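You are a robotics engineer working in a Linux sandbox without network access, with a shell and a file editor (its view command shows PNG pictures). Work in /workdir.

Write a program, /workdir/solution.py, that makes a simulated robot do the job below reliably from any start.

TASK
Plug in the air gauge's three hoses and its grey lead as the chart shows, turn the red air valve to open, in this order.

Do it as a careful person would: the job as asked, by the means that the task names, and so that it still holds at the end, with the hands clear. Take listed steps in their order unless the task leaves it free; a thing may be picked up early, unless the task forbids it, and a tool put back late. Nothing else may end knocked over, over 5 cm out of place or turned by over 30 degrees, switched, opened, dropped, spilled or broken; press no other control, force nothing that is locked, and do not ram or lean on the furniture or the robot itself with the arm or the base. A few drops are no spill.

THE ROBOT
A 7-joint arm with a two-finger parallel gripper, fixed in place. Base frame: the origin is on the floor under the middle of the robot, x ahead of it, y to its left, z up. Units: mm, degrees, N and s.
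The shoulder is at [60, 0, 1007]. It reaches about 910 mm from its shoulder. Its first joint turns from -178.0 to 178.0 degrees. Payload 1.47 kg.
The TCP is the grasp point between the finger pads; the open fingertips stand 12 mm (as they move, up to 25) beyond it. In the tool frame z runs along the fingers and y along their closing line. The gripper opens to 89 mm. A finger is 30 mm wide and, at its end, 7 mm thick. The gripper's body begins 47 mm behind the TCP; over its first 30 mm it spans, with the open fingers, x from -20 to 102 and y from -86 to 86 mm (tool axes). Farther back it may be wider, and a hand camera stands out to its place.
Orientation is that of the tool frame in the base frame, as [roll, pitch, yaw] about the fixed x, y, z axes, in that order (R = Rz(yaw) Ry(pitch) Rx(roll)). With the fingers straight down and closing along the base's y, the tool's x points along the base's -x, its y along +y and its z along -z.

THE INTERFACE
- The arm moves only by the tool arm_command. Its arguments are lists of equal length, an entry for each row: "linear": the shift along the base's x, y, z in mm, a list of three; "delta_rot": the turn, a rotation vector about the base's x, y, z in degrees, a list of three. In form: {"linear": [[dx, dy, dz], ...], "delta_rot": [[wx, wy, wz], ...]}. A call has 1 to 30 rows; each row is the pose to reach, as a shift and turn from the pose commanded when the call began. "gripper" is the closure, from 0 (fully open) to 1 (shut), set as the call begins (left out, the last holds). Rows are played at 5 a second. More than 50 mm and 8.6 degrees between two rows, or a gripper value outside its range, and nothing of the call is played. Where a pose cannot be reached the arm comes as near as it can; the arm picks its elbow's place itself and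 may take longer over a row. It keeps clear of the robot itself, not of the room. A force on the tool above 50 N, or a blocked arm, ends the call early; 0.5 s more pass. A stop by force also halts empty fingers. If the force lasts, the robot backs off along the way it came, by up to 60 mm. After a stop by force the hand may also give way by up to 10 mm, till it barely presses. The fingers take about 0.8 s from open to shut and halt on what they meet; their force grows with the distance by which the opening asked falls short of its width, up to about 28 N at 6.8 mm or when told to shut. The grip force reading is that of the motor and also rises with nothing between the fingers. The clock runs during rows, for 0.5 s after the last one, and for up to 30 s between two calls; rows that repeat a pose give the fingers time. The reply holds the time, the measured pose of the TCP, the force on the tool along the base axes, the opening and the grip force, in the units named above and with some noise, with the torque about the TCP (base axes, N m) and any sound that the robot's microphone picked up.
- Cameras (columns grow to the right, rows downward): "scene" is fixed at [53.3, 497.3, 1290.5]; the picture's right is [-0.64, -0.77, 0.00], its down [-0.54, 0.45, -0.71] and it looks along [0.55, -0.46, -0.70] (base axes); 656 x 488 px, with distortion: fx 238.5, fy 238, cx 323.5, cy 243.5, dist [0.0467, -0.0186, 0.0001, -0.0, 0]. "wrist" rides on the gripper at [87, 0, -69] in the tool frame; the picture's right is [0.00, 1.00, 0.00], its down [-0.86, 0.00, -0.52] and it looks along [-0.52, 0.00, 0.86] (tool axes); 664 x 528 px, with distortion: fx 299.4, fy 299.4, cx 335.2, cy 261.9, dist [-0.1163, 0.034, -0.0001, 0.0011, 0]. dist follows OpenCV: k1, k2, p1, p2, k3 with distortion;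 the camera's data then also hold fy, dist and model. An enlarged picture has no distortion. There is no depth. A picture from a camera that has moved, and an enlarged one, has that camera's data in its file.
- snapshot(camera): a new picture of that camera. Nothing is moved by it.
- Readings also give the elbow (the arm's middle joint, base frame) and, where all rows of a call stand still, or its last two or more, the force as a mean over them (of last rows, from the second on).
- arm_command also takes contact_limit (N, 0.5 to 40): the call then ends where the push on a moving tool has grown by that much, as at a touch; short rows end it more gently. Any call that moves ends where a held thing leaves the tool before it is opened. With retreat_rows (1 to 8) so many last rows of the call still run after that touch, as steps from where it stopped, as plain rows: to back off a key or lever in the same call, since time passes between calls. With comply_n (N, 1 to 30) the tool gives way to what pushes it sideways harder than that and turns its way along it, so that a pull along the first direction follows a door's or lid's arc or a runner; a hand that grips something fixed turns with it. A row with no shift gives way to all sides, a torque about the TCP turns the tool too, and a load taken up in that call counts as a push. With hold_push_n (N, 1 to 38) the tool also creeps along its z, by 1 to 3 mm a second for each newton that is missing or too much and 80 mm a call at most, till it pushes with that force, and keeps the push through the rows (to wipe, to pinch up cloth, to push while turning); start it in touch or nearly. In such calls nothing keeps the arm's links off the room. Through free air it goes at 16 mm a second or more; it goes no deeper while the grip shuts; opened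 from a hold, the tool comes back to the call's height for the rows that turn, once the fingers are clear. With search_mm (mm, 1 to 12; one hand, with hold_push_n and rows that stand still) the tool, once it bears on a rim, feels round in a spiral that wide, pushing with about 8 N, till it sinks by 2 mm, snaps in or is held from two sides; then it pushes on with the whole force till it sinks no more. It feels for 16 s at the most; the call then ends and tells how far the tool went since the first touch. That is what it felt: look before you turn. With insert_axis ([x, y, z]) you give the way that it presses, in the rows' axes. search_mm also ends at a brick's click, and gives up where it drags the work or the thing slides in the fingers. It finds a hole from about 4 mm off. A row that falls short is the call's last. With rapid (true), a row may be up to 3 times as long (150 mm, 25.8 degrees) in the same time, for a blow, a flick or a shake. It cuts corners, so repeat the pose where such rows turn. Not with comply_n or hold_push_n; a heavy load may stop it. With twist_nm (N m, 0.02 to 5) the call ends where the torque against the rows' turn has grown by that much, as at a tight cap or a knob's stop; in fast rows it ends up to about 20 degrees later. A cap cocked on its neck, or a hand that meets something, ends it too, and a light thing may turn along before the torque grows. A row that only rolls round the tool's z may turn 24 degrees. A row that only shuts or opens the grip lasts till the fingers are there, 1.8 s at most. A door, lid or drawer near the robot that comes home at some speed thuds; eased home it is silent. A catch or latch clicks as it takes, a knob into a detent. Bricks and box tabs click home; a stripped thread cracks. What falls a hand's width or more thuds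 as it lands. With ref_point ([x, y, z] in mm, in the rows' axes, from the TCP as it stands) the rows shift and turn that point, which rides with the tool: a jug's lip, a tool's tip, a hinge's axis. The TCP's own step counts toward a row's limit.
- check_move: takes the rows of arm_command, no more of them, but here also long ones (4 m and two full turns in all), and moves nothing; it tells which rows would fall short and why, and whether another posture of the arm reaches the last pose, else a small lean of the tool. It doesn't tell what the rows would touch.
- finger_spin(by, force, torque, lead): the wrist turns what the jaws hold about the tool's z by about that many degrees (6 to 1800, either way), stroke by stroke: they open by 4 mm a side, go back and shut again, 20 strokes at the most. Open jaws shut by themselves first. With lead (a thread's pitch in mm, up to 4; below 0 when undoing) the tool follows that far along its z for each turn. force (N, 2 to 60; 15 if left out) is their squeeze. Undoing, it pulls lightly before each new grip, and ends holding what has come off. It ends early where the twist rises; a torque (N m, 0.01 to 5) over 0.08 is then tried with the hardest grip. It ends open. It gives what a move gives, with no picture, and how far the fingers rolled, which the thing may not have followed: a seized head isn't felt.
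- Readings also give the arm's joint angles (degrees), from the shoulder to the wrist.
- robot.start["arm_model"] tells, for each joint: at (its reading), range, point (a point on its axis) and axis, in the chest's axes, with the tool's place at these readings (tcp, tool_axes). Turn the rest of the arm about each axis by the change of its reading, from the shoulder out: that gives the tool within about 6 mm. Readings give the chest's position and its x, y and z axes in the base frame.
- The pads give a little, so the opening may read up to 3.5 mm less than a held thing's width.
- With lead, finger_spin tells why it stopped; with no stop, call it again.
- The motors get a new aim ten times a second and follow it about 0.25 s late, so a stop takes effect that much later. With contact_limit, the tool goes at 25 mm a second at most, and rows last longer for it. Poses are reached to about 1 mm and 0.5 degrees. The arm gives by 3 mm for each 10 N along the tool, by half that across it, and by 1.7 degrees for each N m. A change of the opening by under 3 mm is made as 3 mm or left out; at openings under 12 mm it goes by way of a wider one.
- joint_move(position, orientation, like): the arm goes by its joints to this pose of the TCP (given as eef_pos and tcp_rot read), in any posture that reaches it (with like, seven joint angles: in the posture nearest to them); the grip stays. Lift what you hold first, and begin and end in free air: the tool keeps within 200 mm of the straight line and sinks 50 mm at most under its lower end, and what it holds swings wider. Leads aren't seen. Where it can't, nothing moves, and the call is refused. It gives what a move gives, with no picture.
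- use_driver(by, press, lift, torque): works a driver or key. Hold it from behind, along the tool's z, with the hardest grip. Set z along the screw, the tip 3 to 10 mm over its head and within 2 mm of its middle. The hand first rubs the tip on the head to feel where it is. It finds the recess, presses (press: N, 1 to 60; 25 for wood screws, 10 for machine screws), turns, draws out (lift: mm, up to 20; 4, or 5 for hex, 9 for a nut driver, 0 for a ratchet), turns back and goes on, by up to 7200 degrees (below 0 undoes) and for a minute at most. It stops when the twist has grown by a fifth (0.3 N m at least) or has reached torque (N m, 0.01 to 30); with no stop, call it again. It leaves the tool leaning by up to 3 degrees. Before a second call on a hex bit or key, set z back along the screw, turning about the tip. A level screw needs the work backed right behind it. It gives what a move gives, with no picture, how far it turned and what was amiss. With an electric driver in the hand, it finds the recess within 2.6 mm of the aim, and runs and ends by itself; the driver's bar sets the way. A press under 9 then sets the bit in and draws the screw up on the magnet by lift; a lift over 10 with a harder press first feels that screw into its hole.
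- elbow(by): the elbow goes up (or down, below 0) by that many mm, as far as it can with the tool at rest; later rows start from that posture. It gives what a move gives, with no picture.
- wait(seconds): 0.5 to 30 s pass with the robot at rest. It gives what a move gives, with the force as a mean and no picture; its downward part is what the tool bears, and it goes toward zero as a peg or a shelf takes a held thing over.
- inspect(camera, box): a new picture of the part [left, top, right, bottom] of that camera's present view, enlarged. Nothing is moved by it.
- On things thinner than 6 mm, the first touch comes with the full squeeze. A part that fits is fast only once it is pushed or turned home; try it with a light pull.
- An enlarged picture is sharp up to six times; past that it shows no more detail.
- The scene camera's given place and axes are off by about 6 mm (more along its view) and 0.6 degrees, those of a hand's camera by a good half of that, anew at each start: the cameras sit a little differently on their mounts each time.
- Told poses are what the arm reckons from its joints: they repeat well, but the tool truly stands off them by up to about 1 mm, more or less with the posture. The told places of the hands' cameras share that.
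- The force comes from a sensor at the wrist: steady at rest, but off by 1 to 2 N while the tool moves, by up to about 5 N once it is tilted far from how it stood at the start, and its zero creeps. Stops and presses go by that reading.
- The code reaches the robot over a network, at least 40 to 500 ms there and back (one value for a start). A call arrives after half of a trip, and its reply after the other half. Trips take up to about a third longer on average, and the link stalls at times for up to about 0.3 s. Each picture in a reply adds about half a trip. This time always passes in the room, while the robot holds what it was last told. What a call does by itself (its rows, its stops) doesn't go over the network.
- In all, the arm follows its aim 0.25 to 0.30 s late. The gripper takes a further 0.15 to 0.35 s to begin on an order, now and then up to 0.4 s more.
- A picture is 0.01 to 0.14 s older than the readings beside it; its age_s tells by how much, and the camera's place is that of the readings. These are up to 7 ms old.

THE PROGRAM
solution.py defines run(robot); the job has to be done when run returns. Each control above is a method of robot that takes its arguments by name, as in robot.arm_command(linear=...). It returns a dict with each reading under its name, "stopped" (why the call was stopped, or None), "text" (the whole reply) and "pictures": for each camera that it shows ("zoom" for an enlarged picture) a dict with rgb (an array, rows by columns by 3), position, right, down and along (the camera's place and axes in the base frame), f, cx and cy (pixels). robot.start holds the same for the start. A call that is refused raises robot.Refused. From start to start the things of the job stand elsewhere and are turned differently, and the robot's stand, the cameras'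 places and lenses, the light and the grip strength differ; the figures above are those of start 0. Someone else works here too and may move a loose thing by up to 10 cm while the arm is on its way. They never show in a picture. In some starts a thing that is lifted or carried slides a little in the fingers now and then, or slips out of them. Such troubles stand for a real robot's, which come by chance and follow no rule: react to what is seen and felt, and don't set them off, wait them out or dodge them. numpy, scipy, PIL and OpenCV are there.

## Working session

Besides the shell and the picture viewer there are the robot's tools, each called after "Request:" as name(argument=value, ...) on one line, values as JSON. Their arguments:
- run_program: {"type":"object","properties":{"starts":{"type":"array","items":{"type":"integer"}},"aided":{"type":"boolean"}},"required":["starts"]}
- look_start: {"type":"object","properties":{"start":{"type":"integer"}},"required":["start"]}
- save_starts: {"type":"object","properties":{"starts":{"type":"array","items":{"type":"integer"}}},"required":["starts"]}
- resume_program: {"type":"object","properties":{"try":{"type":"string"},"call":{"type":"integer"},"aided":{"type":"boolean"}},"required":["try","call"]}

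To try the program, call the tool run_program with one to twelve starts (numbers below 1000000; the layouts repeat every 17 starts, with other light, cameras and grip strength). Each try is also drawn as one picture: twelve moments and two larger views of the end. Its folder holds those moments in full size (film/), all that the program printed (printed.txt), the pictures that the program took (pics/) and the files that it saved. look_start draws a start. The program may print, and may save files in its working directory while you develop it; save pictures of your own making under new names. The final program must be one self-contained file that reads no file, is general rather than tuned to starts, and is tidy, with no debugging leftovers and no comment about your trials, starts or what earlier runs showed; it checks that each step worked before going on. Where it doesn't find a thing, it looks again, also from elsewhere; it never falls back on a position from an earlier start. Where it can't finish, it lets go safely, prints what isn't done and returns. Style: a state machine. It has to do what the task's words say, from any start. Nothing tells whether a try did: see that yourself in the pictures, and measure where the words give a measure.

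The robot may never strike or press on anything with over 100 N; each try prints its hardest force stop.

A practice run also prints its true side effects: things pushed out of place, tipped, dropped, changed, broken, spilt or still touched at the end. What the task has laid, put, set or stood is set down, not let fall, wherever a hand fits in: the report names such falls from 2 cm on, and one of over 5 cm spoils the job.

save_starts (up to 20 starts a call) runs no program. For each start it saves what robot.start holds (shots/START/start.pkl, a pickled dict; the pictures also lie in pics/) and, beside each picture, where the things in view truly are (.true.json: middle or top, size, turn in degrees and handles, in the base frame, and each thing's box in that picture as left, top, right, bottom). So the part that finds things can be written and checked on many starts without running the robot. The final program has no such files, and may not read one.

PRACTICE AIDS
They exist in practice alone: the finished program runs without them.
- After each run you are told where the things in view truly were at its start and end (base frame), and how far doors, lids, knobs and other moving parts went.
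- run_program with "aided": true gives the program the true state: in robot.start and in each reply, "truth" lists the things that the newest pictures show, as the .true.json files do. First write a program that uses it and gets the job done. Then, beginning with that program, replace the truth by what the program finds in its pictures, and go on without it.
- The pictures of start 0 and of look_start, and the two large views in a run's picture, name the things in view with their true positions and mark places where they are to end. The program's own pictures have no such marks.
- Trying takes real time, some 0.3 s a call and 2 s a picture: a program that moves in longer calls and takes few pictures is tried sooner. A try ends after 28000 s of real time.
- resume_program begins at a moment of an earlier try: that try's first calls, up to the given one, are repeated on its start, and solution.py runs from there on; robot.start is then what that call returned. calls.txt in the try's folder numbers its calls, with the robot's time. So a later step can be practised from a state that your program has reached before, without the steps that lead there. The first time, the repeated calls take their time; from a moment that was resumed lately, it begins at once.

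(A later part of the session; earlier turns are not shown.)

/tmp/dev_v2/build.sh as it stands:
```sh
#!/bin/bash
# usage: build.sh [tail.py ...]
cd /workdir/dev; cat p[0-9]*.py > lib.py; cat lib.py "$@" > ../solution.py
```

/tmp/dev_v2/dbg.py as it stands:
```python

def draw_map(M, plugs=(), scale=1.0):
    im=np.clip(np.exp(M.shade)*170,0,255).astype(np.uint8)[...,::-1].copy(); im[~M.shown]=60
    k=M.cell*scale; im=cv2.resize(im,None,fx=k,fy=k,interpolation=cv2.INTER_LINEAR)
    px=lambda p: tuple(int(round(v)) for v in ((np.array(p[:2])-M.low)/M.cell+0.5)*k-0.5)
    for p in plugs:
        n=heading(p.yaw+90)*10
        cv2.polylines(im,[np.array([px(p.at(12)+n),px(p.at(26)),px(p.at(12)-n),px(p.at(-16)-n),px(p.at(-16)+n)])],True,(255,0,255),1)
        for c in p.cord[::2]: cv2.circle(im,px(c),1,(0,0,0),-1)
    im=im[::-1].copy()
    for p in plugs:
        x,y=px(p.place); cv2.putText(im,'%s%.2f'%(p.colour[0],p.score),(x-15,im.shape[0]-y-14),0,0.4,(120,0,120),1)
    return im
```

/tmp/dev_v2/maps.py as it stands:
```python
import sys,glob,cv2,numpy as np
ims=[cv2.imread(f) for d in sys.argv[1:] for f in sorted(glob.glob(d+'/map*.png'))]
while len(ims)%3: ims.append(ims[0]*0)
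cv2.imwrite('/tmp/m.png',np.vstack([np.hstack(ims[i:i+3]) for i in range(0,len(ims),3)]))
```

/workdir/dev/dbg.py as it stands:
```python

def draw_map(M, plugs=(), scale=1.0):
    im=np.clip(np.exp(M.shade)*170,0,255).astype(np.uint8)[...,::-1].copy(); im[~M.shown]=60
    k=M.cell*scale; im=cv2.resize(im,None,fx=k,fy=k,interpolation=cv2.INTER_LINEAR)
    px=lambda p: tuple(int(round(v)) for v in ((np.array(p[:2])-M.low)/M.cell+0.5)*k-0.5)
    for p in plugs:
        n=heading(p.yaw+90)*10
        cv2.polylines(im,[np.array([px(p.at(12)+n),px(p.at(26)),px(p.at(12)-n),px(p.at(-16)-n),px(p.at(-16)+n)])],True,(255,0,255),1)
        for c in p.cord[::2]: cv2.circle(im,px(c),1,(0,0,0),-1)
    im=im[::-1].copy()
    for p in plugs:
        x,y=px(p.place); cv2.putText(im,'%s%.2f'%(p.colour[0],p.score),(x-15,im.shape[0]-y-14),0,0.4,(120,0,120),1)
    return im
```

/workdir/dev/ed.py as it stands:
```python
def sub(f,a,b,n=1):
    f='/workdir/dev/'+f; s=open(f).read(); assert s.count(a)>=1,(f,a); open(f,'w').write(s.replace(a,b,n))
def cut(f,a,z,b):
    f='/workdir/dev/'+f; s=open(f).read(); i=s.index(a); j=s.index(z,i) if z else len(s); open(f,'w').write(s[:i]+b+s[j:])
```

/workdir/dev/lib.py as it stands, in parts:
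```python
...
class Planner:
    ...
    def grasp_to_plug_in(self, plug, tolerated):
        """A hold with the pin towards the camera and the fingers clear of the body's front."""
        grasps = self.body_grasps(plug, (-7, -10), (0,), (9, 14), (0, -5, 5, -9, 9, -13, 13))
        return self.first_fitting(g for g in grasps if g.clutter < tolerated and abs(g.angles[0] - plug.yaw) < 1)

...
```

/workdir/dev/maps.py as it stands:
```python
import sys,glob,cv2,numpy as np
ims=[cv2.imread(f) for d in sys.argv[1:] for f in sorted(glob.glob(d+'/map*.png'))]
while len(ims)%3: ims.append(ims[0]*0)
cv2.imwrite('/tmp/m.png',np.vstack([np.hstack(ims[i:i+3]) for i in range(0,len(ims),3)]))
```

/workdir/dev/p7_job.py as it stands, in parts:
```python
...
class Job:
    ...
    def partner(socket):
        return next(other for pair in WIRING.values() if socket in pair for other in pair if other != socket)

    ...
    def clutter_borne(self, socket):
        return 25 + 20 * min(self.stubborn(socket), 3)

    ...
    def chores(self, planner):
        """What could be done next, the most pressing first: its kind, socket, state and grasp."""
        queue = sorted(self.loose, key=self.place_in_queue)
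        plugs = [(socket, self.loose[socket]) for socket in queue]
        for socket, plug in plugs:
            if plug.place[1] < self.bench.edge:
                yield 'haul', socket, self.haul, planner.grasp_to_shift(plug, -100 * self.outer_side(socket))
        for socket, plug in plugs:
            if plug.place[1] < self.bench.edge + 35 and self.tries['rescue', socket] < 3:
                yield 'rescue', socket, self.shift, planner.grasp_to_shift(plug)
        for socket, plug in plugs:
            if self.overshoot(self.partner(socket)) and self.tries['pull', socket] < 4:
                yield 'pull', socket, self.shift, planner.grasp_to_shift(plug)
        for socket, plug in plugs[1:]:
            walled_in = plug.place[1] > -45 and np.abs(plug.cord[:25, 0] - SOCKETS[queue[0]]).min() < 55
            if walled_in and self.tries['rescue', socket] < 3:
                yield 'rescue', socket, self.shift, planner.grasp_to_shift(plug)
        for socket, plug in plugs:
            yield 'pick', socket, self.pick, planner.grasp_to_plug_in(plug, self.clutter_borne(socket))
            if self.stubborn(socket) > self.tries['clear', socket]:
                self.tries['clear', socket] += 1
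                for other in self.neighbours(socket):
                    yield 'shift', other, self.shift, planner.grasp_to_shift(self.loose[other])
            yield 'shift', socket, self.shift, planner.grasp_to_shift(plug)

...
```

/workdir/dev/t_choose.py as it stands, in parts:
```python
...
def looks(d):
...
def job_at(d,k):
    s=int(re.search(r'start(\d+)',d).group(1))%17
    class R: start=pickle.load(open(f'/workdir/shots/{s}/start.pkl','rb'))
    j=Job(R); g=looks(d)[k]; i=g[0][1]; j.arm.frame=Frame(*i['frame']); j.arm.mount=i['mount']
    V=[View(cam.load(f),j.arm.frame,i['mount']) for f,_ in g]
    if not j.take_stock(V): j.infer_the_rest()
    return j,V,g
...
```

Request:
run_program(starts=[101,108,107], aided=true)

```text
start 101: the program ran to its end; ended at 30 s after 17 calls; force stops 0; side effects: none; picture: runs/033_start101/film.png
truly, at the start (base frame, mm): blue hose middle [366.0, -139.0, 743.0]; blue hose plug middle [365.0, 95.0, 747.0], turned 0.0 degrees; blue hose plug middle [367.0, -373.0, 747.0], turned 0.0 degrees; red hose middle [452.0, -174.0, 743.0]; red hose plug middle [421.0, 58.0, 747.0], turned 8.0 degrees; red hose plug middle [483.0, -406.0, 747.0], turned 8.0 degrees; yellow hose middle [424.0, -471.0, 743.0]; yellow hose plug middle [433.0, -237.0, 747.0], turned -2.0 degrees; grey lead middle [399.0, -338.0, 743.0]; grey lead plug middle [400.0, -104.0, 747.0], turned 0.0 degrees; red air valve middle [612.0, 26.0, 825.0], turned to 0.0 degrees (shut 0.0, open 90.0)
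truly, at the end (base frame, mm): blue hose middle [366.0, -139.0, 743.0]; blue hose plug middle [365.0, 95.0, 747.0], turned 0.0 degrees; blue hose plug middle [367.0, -373.0, 747.0], turned 0.0 degrees; red hose middle [452.0, -174.0, 743.0]; red hose plug middle [421.0, 58.0, 747.0], turned 8.0 degrees; red hose plug middle [483.0, -406.0, 747.0], turned 8.0 degrees; yellow hose middle [424.0, -471.0, 743.0]; yellow hose plug middle [433.0, -237.0, 747.0], turned -2.0 degrees; grey lead middle [399.0, -338.0, 743.0]; grey lead plug middle [400.0, -104.0, 747.0], turned 0.0 degrees; grey lead plug middle [396.0, -572.0, 747.0], turned 0.0 degrees; red air valve middle [612.0, 26.0, 825.0], turned to 0.0 degrees (shut 0.0, open 90.0)
truly, parts that move: red air valve turns from 0 (shut) to 90 (open) degrees: 0 at the start, 0 to 0 on the way, 0 at the end

start 108: the program ran to its end; ended at 29 s after 17 calls; force stops 0; side effects: none; picture: runs/033_start108/film.png
truly, at the start (base frame, mm): blue hose middle [216.0, 534.0, 743.0]; blue hose plug middle [-17.0, 531.0, 747.0], turned 89.0 degrees; blue hose plug middle [450.0, 552.0, 747.0], turned 97.0 degrees; red hose middle [78.0, 480.0, 743.0]; red hose plug middle [-156.0, 462.0, 747.0], turned 94.0 degrees; red hose plug middle [311.0, 497.0, 747.0], turned 94.0 degrees; yellow hose middle [533.0, 396.0, 743.0]; yellow hose plug middle [299.0, 386.0, 747.0], turned 92.0 degrees; yellow hose plug middle [767.0, 406.0, 747.0], turned 92.0 degrees; grey lead middle [452.0, 511.0, 743.0]; grey lead plug middle [223.0, 461.0, 747.0], turned 102.0 degrees; grey lead plug middle [681.0, 560.0, 747.0], turned 102.0 degrees; red air valve middle [24.0, 662.0, 825.0], turned to 0.0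 degrees (shut 0.0, open 90.0)
truly, at the end (base frame, mm): blue hose middle [216.0, 534.0, 743.0]; blue hose plug middle [-17.0, 531.0, 747.0], turned 89.0 degrees; blue hose plug middle [450.0, 552.0, 747.0], turned 97.0 degrees; red hose middle [78.0, 480.0, 743.0]; red hose plug middle [-156.0, 462.0, 747.0], turned 94.0 degrees; red hose plug middle [311.0, 497.0, 747.0], turned 94.0 degrees; yellow hose middle [533.0, 396.0, 743.0]; yellow hose plug middle [299.0, 386.0, 747.0], turned 92.0 degrees; grey lead middle [452.0, 511.0, 743.0]; grey lead plug middle [223.0, 461.0, 747.0], turned 102.0 degrees; grey lead plug middle [681.0, 560.0, 747.0], turned 102.0 degrees; red air valve middle [24.0, 662.0, 825.0], turned to 0.0 degrees (shut 0.0, open 90.0)
truly, parts that move: red air valve turns from 0 (shut) to 90 (open) degrees: 0 at the start, 0 to 0 on the way, 0 at the end

start 107: the program ran to its end; ended at 27 s after 17 calls; force stops 0; side effects: none; picture: runs/033_start107/film.png
truly, at the start (base frame, mm): blue hose middle [355.0, 249.0, 743.0]; blue hose plug middle [168.0, 390.0, 747.0], turned 52.0 degrees; blue hose plug middle [547.0, 114.0, 747.0], turned 53.0 degrees; red hose middle [410.0, 340.0, 743.0]; red hose plug middle [234.0, 494.0, 747.0], turned 49.0 degrees; red hose plug middle [585.0, 185.0, 747.0], turned 49.0 degrees; yellow hose middle [557.0, 81.0, 743.0]; yellow hose plug middle [432.0, 279.0, 747.0], turned 32.0 degrees; yellow hose plug middle [682.0, -117.0, 747.0], turned 32.0 degrees; grey lead middle [644.0, 34.0, 743.0]; grey lead plug middle [495.0, 214.0, 747.0], turned 40.0 degrees; grey lead plug middle [794.0, -146.0, 747.0], turned 40.0 degrees; red air valve middle [485.0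, 522.0, 825.0], turned to 0.0 degrees (shut 0.0, open 90.0)
truly, at the end (base frame, mm): blue hose middle [355.0, 249.0, 743.0]; blue hose plug middle [168.0, 390.0, 747.0], turned 52.0 degrees; blue hose plug middle [547.0, 114.0, 747.0], turned 53.0 degrees; red hose middle [410.0, 340.0, 743.0]; red hose plug middle [234.0, 494.0, 747.0], turned 49.0 degrees; red hose plug middle [585.0, 185.0, 747.0], turned 49.0 degrees; yellow hose middle [557.0, 81.0, 743.0]; yellow hose plug middle [432.0, 279.0, 747.0], turned 32.0 degrees; yellow hose plug middle [682.0, -117.0, 747.0], turned 32.0 degrees; grey lead middle [644.0, 34.0, 743.0]; grey lead plug middle [495.0, 214.0, 747.0], turned 40.0 degrees; grey lead plug middle [794.0, -146.0, 747.0], turned 40.0 degrees; red air valve middle [485.0, 522.0, 825.0], turned to 0.0 degrees (shut 0.0, open 90.0)
truly, parts that move: red air valve turns from 0 (shut) to 90 (open) degrees: 0 at the start, 0 to 0 on the way, 0 at the end
```

```bash
cd /workdir && for s in 101 108 107; do grep row runs/033_start$s/log.txt | tr '\n' '|'; echo; done; sed -n '/#363/,/#383/p' runs/028_start110/log.txt | cut -c1-165; sed -n '/#451/,/#466/p' runs/028_start110/log.txt | cut -c1-165;  python3 dev/maps.py runs/028_start110 runs/028_start107
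```

```text
row 2 [-500 -750 820] 150.0 0.14|row 6 [514 25 733] -90.0 0.86|row 2 [513 25 734] -90.0 0.99|
row 2 [-440 -750 820] -159.0 0.14|row 6 [28 568 732] -0.8 0.82|row 2 [27 572 729] -0.3 0.93|
row 2 [70 -750 820] 171.0 0.14|row 6 [412 451 742] -44.6 0.92|row 2 [418 454 736] -44.8 0.99|
  #363 t592 [511.6 -212.2 94.9] [42.6 11.7 0.1] F [0.0 0.3 0.1] w 27.9  J [59 29 -34 106 28 41 -32] 
  #366 t594 [559.9 -165.0 26.2] [43.8 9.2 0.0] F [-0.1 0.0 0.2] w 27.9  J [52 48 -29 84 32 46 -32] 
  #367 t595 [559.5 -166.1 26.6] [43.3 9.2 0.0] F [0.3 -0.1 -0.3] w 27.9  J [52 48 -29 85 32 46 -31] 
  #368 t596 [559.5 -166.1 26.5] [43.3 9.2 0.0] F [0.2 -0.2 -0.1] w 27.9  J [52 48 -29 85 32 46 -31] 
  #369 t599 [559.8 -166.6 2.2] [43.3 9.2 0.0] F [-1.0 0.4 0.8] w 27.9  J [52 50 -28 85 33 44 -32] stopped in row 12: the force on the tool changed by as much 
  #370 t601 [559.8 -166.7 2.5] [43.3 9.2 0.0] F [0.1 0.2 0.6] w 16.7  J [52 50 -28 85 33 44 -32] 
== carry bore gauge IN yellow [564 -162] 43 arc 0 [43 9 0] open 28 clutter 0
  #371 t604 [450.1 -92.2 50.2] [89.8 8.9 -0.2] F [0.3 -0.1 0.1] w 0.0  J [56 37 -19 94 25 47 -65] stopped in row 11: the held thing left the tool; the command
!! TROUBLE carry stopped on the way to the socket
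== recover
== let_go
  #372 t606 [450.4 -92.3 50.4] [89.8 8.9 -0.2] F [-0.1 0.3 0.1] w 18.0  J [55 37 -19 94 25 47 -65] 
  #373 t607 [450.1 -95.0 70.3] [89.8 8.9 -0.2] F [-0.0 0.2 -0.1] w 18.0  J [56 35 -19 94 24 49 -65] 
  #374 t608 [450.3 -95.8 150.0] [89.7 8.9 -0.2] F [-0.1 0.4 -0.1] w 50.0  J [56 29 -20 90 19 58 -61] 
== look
  #375 t610 [580.0 -173.1 225.1] [90.2 16.1 -0.1] F [-0.1 0.2 0.2] w 88.7  J [36 40 -20 61 29 76 -75] 
  #377 t613 [269.7 -172.0 225.5] [90.1 16.0 0.1] F [-0.0 0.4 0.3] w 88.7  J [59 -15 -13 133 10 51 -50] 
  #379 t616 [-40.5 -172.9 226.3] [90.1 16.0 0.0] F [0.2 0.4 0.3] w 88.7  J [72 -44 20 152 17 54 -9] 
   edge -261.25 gaps [0.2 -0.5 0.0 0.0 -0.5 0.0] {'bore gauge IN': ('[642 -265]', -3, 0.94), 'palm button IN': ('[582 -60]', -14, 0.93)}
== choose
== haul bore gauge IN yellow [642 -265] -3 arc 0 [-3 9 0] open 28 clutter 0
  #381 t620 [570.8 -261.6 94.4] [-3.0 11.6 0.0] F [-0.2 0.2 0.4] w 27.9  J [28 30 -3 97 -5 43 32] 
  #383 t622 [569.5 -262.2 95.6] [-2.4 12.3 -0.1] F [0.2 0.2 0.2] w 27.9  J [28 30 -4 98 -6 42 32] 
  #451 t732 [513.3 -33.8 95.0] [-13.9 12.0 4.8] F [-0.5 0.1 0.6] w 27.5  J [38 47 10 70 -18 55 68] 
  #454 t734 [575.4 -57.9 28.1] [-13.0 9.0 8.8] F [-0.2 0.7 0.0] w 27.5  J [31 58 12 62 -15 49 59] 
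  #455 t735 [576.6 -58.5 31.3] [-13.1 9.1 8.9] F [-0.5 0.3 -0.2] w 27.5  J [31 58 12 62 -15 49 59] 
  #456 t736 [576.2 -57.4 29.7] [-13.6 8.7 9.3] F [-0.4 0.2 0.1] w 27.5  J [31 58 12 62 -14 49 59] 
  #457 t737 [576.3 -57.5 29.8] [-13.6 8.7 9.3] F [-0.7 0.3 0.0] w 27.5  J [31 58 12 62 -14 49 59] 
  #458 t740 [575.9 -59.3 5.3] [-13.6 8.7 9.2] F [0.2 -0.5 0.8] w 27.5  J [31 60 11 62 -14 46 59] stopped in row 12: the force on the tool changed by as much 
  #459 t742 [575.8 -58.8 6.2] [-13.6 8.7 9.3] F [0.3 -0.3 1.6] w 16.0  J [31 60 11 62 -14 46 59] 
== carry palm button IN grey [582 -60] -13 arc 0 [-13 9 9] open 28 clutter 0
  #460 t744 [575.0 -80.9 52.7] [-13.5 8.8 9.4] F [-0.0 0.3 -0.2] w 0.0  J [29 52 12 69 -14 47 58] stopped in row 4: the held thing left the tool; the commande
!! TROUBLE carry stopped on the way to the socket
== recover
== let_go
  #461 t746 [575.2 -81.1 52.7] [-13.6 8.8 9.3] F [0.3 0.0 0.0] w 18.0  J [29 52 12 69 -14 47 58] 
  #462 t747 [571.4 -83.3 72.5] [-13.5 8.9 9.4] F [0.3 0.0 0.1] w 18.0  J [29 50 12 70 -13 49 58] 
  #463 t748 [571.0 -83.7 149.8] [-13.5 8.8 9.4] F [0.6 0.1 0.3] w 50.0  J [29 45 13 65 -12 58 56] 
== look
  #464 t752 [580.7 -172.4 225.7] [89.9 16.0 -0.2] F [0.2 -0.4 -0.5] w 88.7  J [4 43 37 62 -11 73 -57] 
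  #466 t755 [269.3 -173.2 225.4] [89.9 16.0 -0.2] F [0.2 -0.2 -0.0] w 88.7  J [-8 -23 47 131 34 59 -68] 
```

View /tmp/m.png

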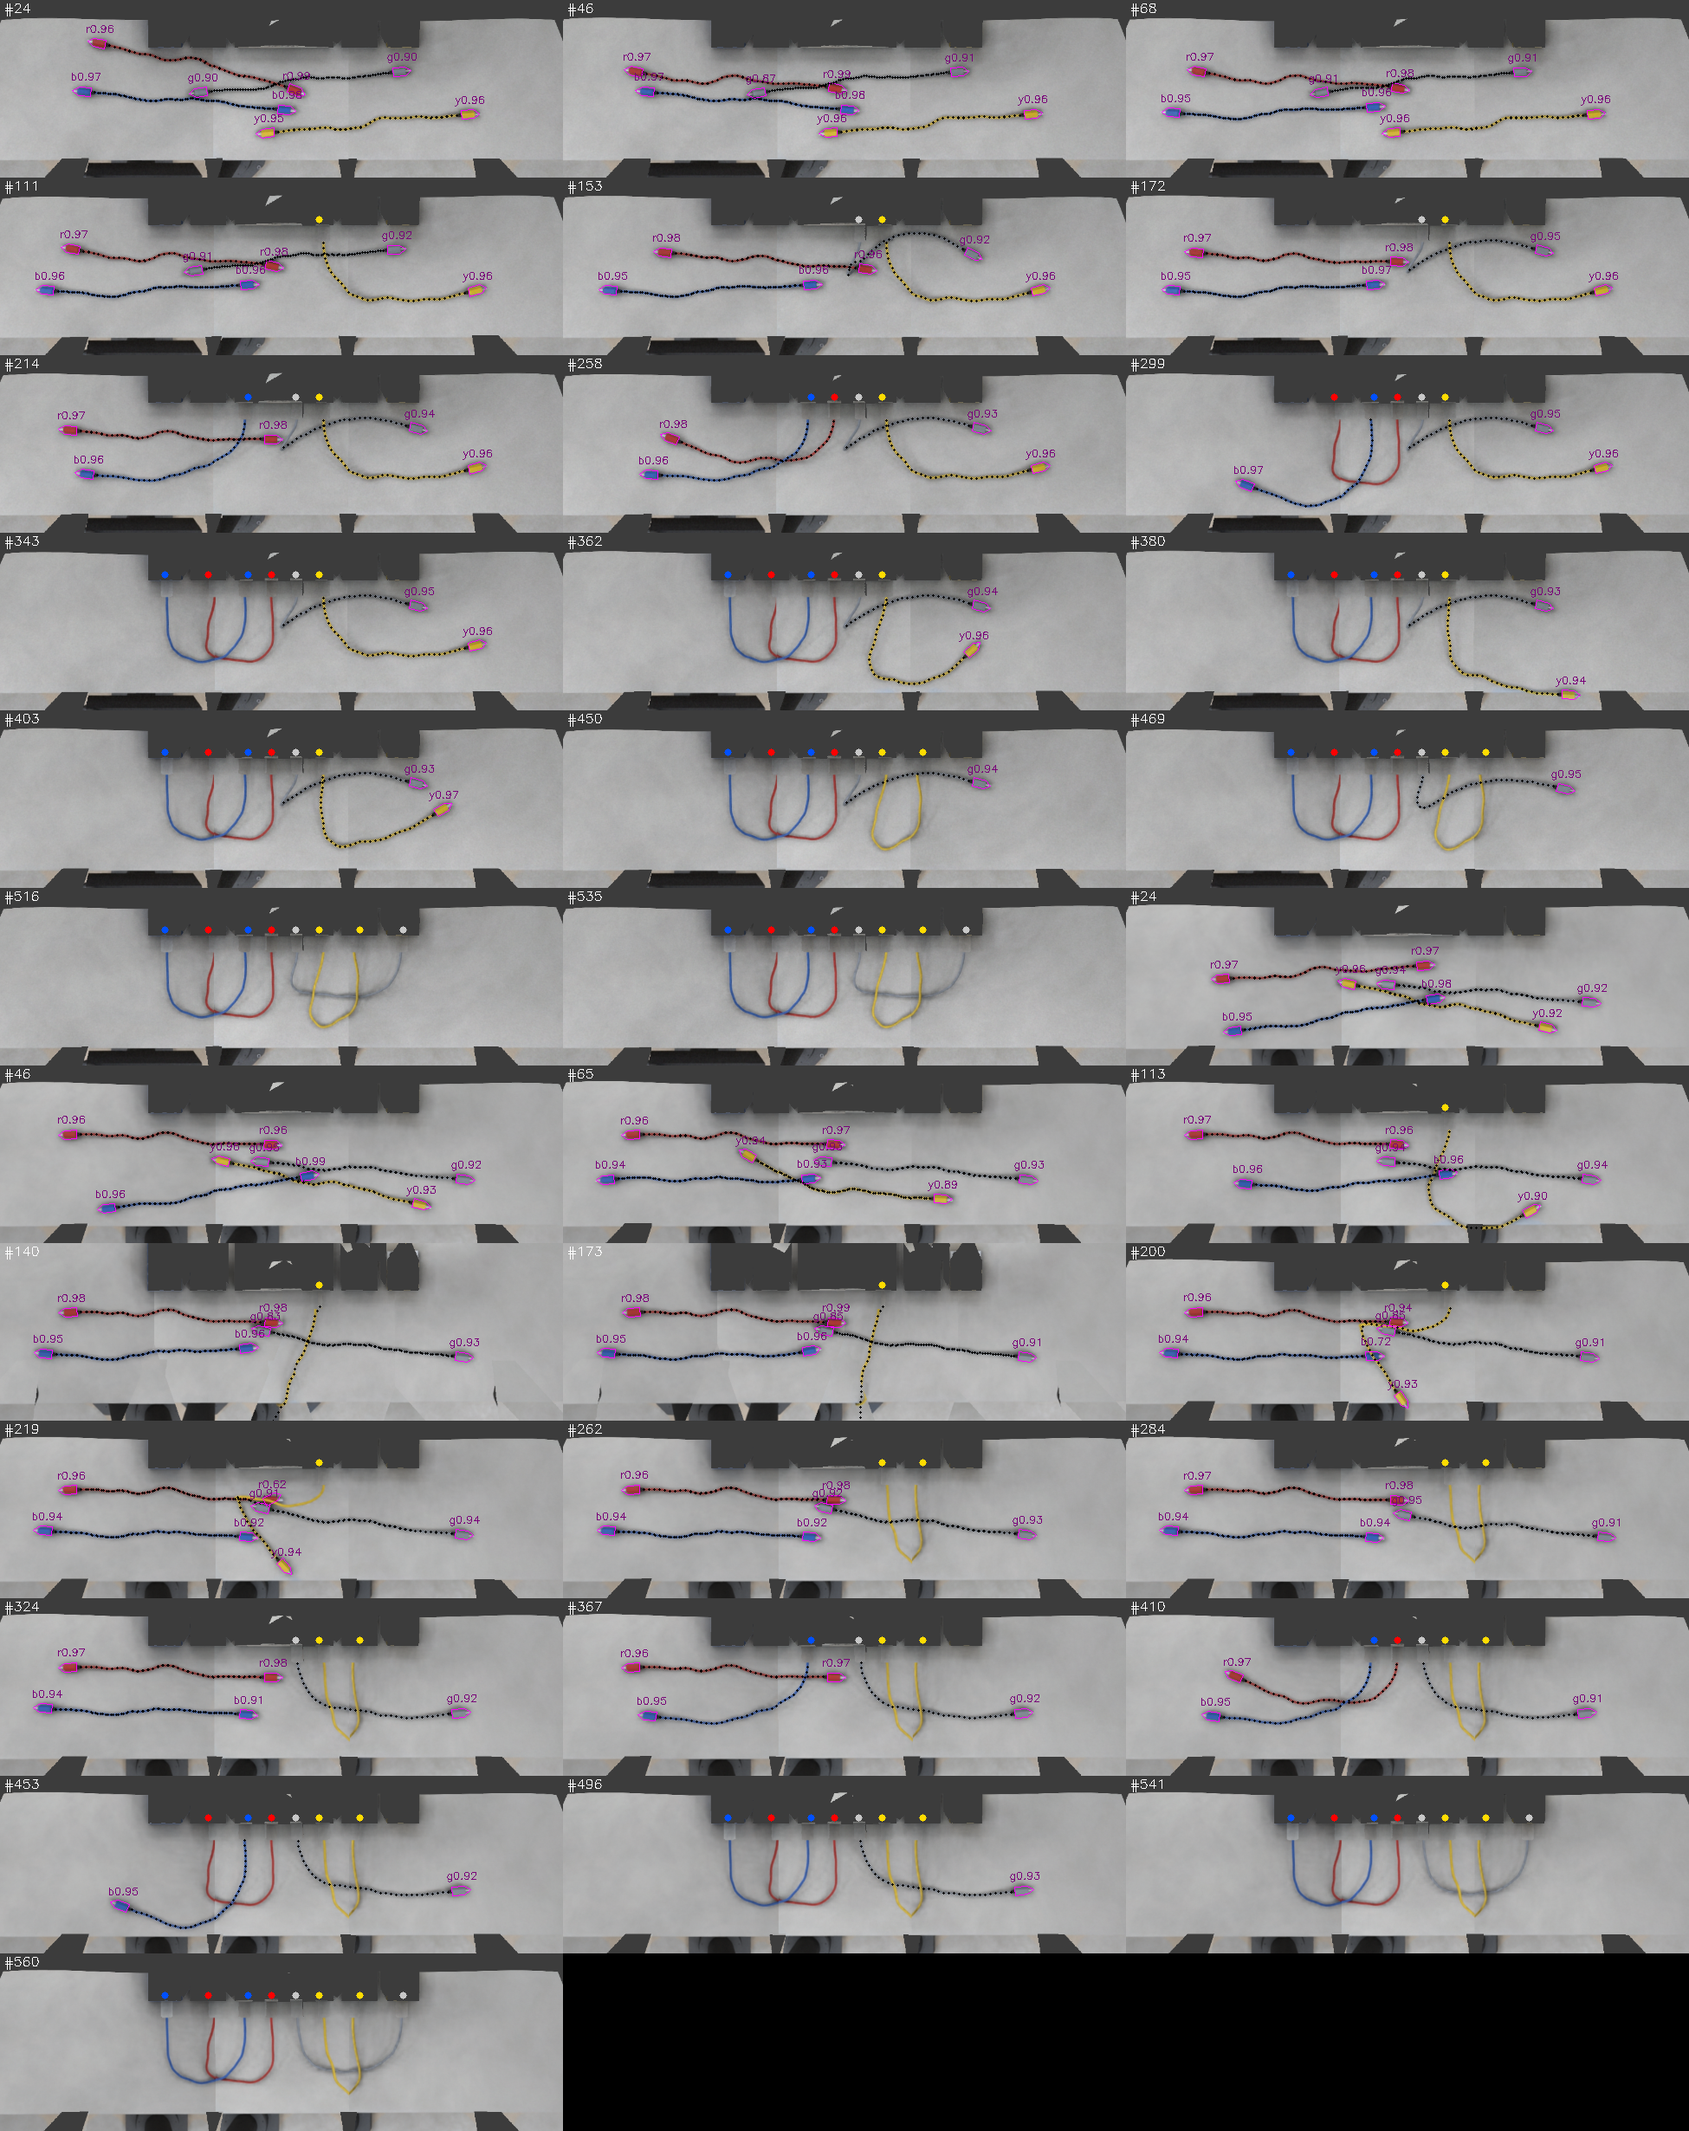

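```bash
cd /workdir && python3 - <<'E'
import sys; sys.path.insert(0,'dev')
from ed import *
sub('p7_job.py','''        for socket, plug in plugs:
            if plug.place[1] < self.bench.edge + 35 and''','''        for socket, plug in plugs:
            sags_over = self.partner(socket) in self.gaps and plug.cord[:, 1].min() < self.bench.edge + 8
            if sags_over and self.tries['pick', socket] < 2:
                yield 'pick', socket, self.pick, planner.grasp_to_plug_in(plug, self.clutter_borne(socket))
            if plug.place[1] < self.bench.edge + 35 and''')
E
dev/build.sh dbg.py x_full.py; cat dev/t_choose.py | head -30
```

```text
import sys,time; sys.path.insert(0,'/workdir/dev')
from lib import *
exec(open('/workdir/dev/dbg.py').read())
import pickle,glob,cam,os,re
def looks(d):
    D=pickle.load(open(d+'/data.pkl','rb')); Z=sorted(glob.glob(d+'/pics/*.png'),key=lambda f:int(os.path.basename(f).split('_')[0]))[2:]
    G=[];last=None
    for f,i in zip(Z,D):
        if i['state']=='look':
            if last is None or last['state']!='look' or len(G[-1])>=7: G.append([])
            G[-1].append((f,i))
        last=i
    return G
def job_at(d,k):
    s=int(re.search(r'start(\d+)',d).group(1))%17
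    class R: start=pickle.load(open(f'/workdir/shots/{s}/start.pkl','rb'))
    j=Job(R); g=looks(d)[k]; i=g[0][1]; j.arm.frame=Frame(*i['frame']); j.arm.mount=i['mount']
    V=[View(cam.load(f),j.arm.frame,i['mount']) for f,_ in g]
    if not j.take_stock(V): j.infer_the_rest()
    return j,V,g
if __name__=='__main__':
  ims=[]
  for a in sys.argv[1:]:
    d,k=a.split(':'); t=time.time(); j,V,g=job_at(d,int(k)); t1=time.time()
    try: st=j.choose()
    except Trouble as e: print(a,e); continue
    t2=time.time(); gr=j.grasp
    mv=j.better_place() if st.__name__=='shift' else None
    print(a,st.__name__,dict(j.tries),gr.point.round(),gr.arc,gr.angles.round(),round(gr.clutter),mv,'t %.1f %.1f %.1f'%(t1-t,t2-t1,time.time()-t2))
    im=draw_map(j.bench,j.loose.values(),0.5); px=lambda p:(int((p[0]+380)*.5),int((110-p[1])*.5))
```

```bash
cd /workdir && cat > /tmp/sag.py <<'E'
import sys; sys.path.insert(0,'/workdir/dev')
from t_choose import *
for d in sys.argv[1:]:
    out=[]
    for k in range(len(looks(d))):
        j,V,g=job_at(d,k)
        q=sorted(j.loose,key=j.place_in_queue)
        for s,p in j.loose.items():
            m=p.cord[:,1].min()-j.bench.edge
            if j.partner(s) in j.gaps and m<25: out.append('%d:%s %d%s'%(k,s.split()[-2][:4]+s.split()[-1],m,'' if q[0]==s else '*'))
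    print(d[-3:],out,flush=True)
E
(python3 /tmp/sag.py runs/028_start10[0-5] & python3 /tmp/sag.py runs/028_start10[678] runs/028_start11*; wait)
```

```text
106 ['9:suppOUT 21', '11:buttIN 18']
100 ['11:suppOUT 18']
101 ['7:suppOUT 21', '9:buttIN 22']
107 ['3:gaugIN -3*', '4:gaugIN -151', '5:gaugIN -187', '13:suppOUT 21']
102 ['7:suppOUT 21']
108 []
103 ['9:suppOUT 12']
110 ['8:suppOUT 22', '10:gaugIN 22', '11:gaugIN -2']
104 ['9:suppOUT 20']
111 ['7:suppOUT 22']
105 ['9:suppOUT 20']
```

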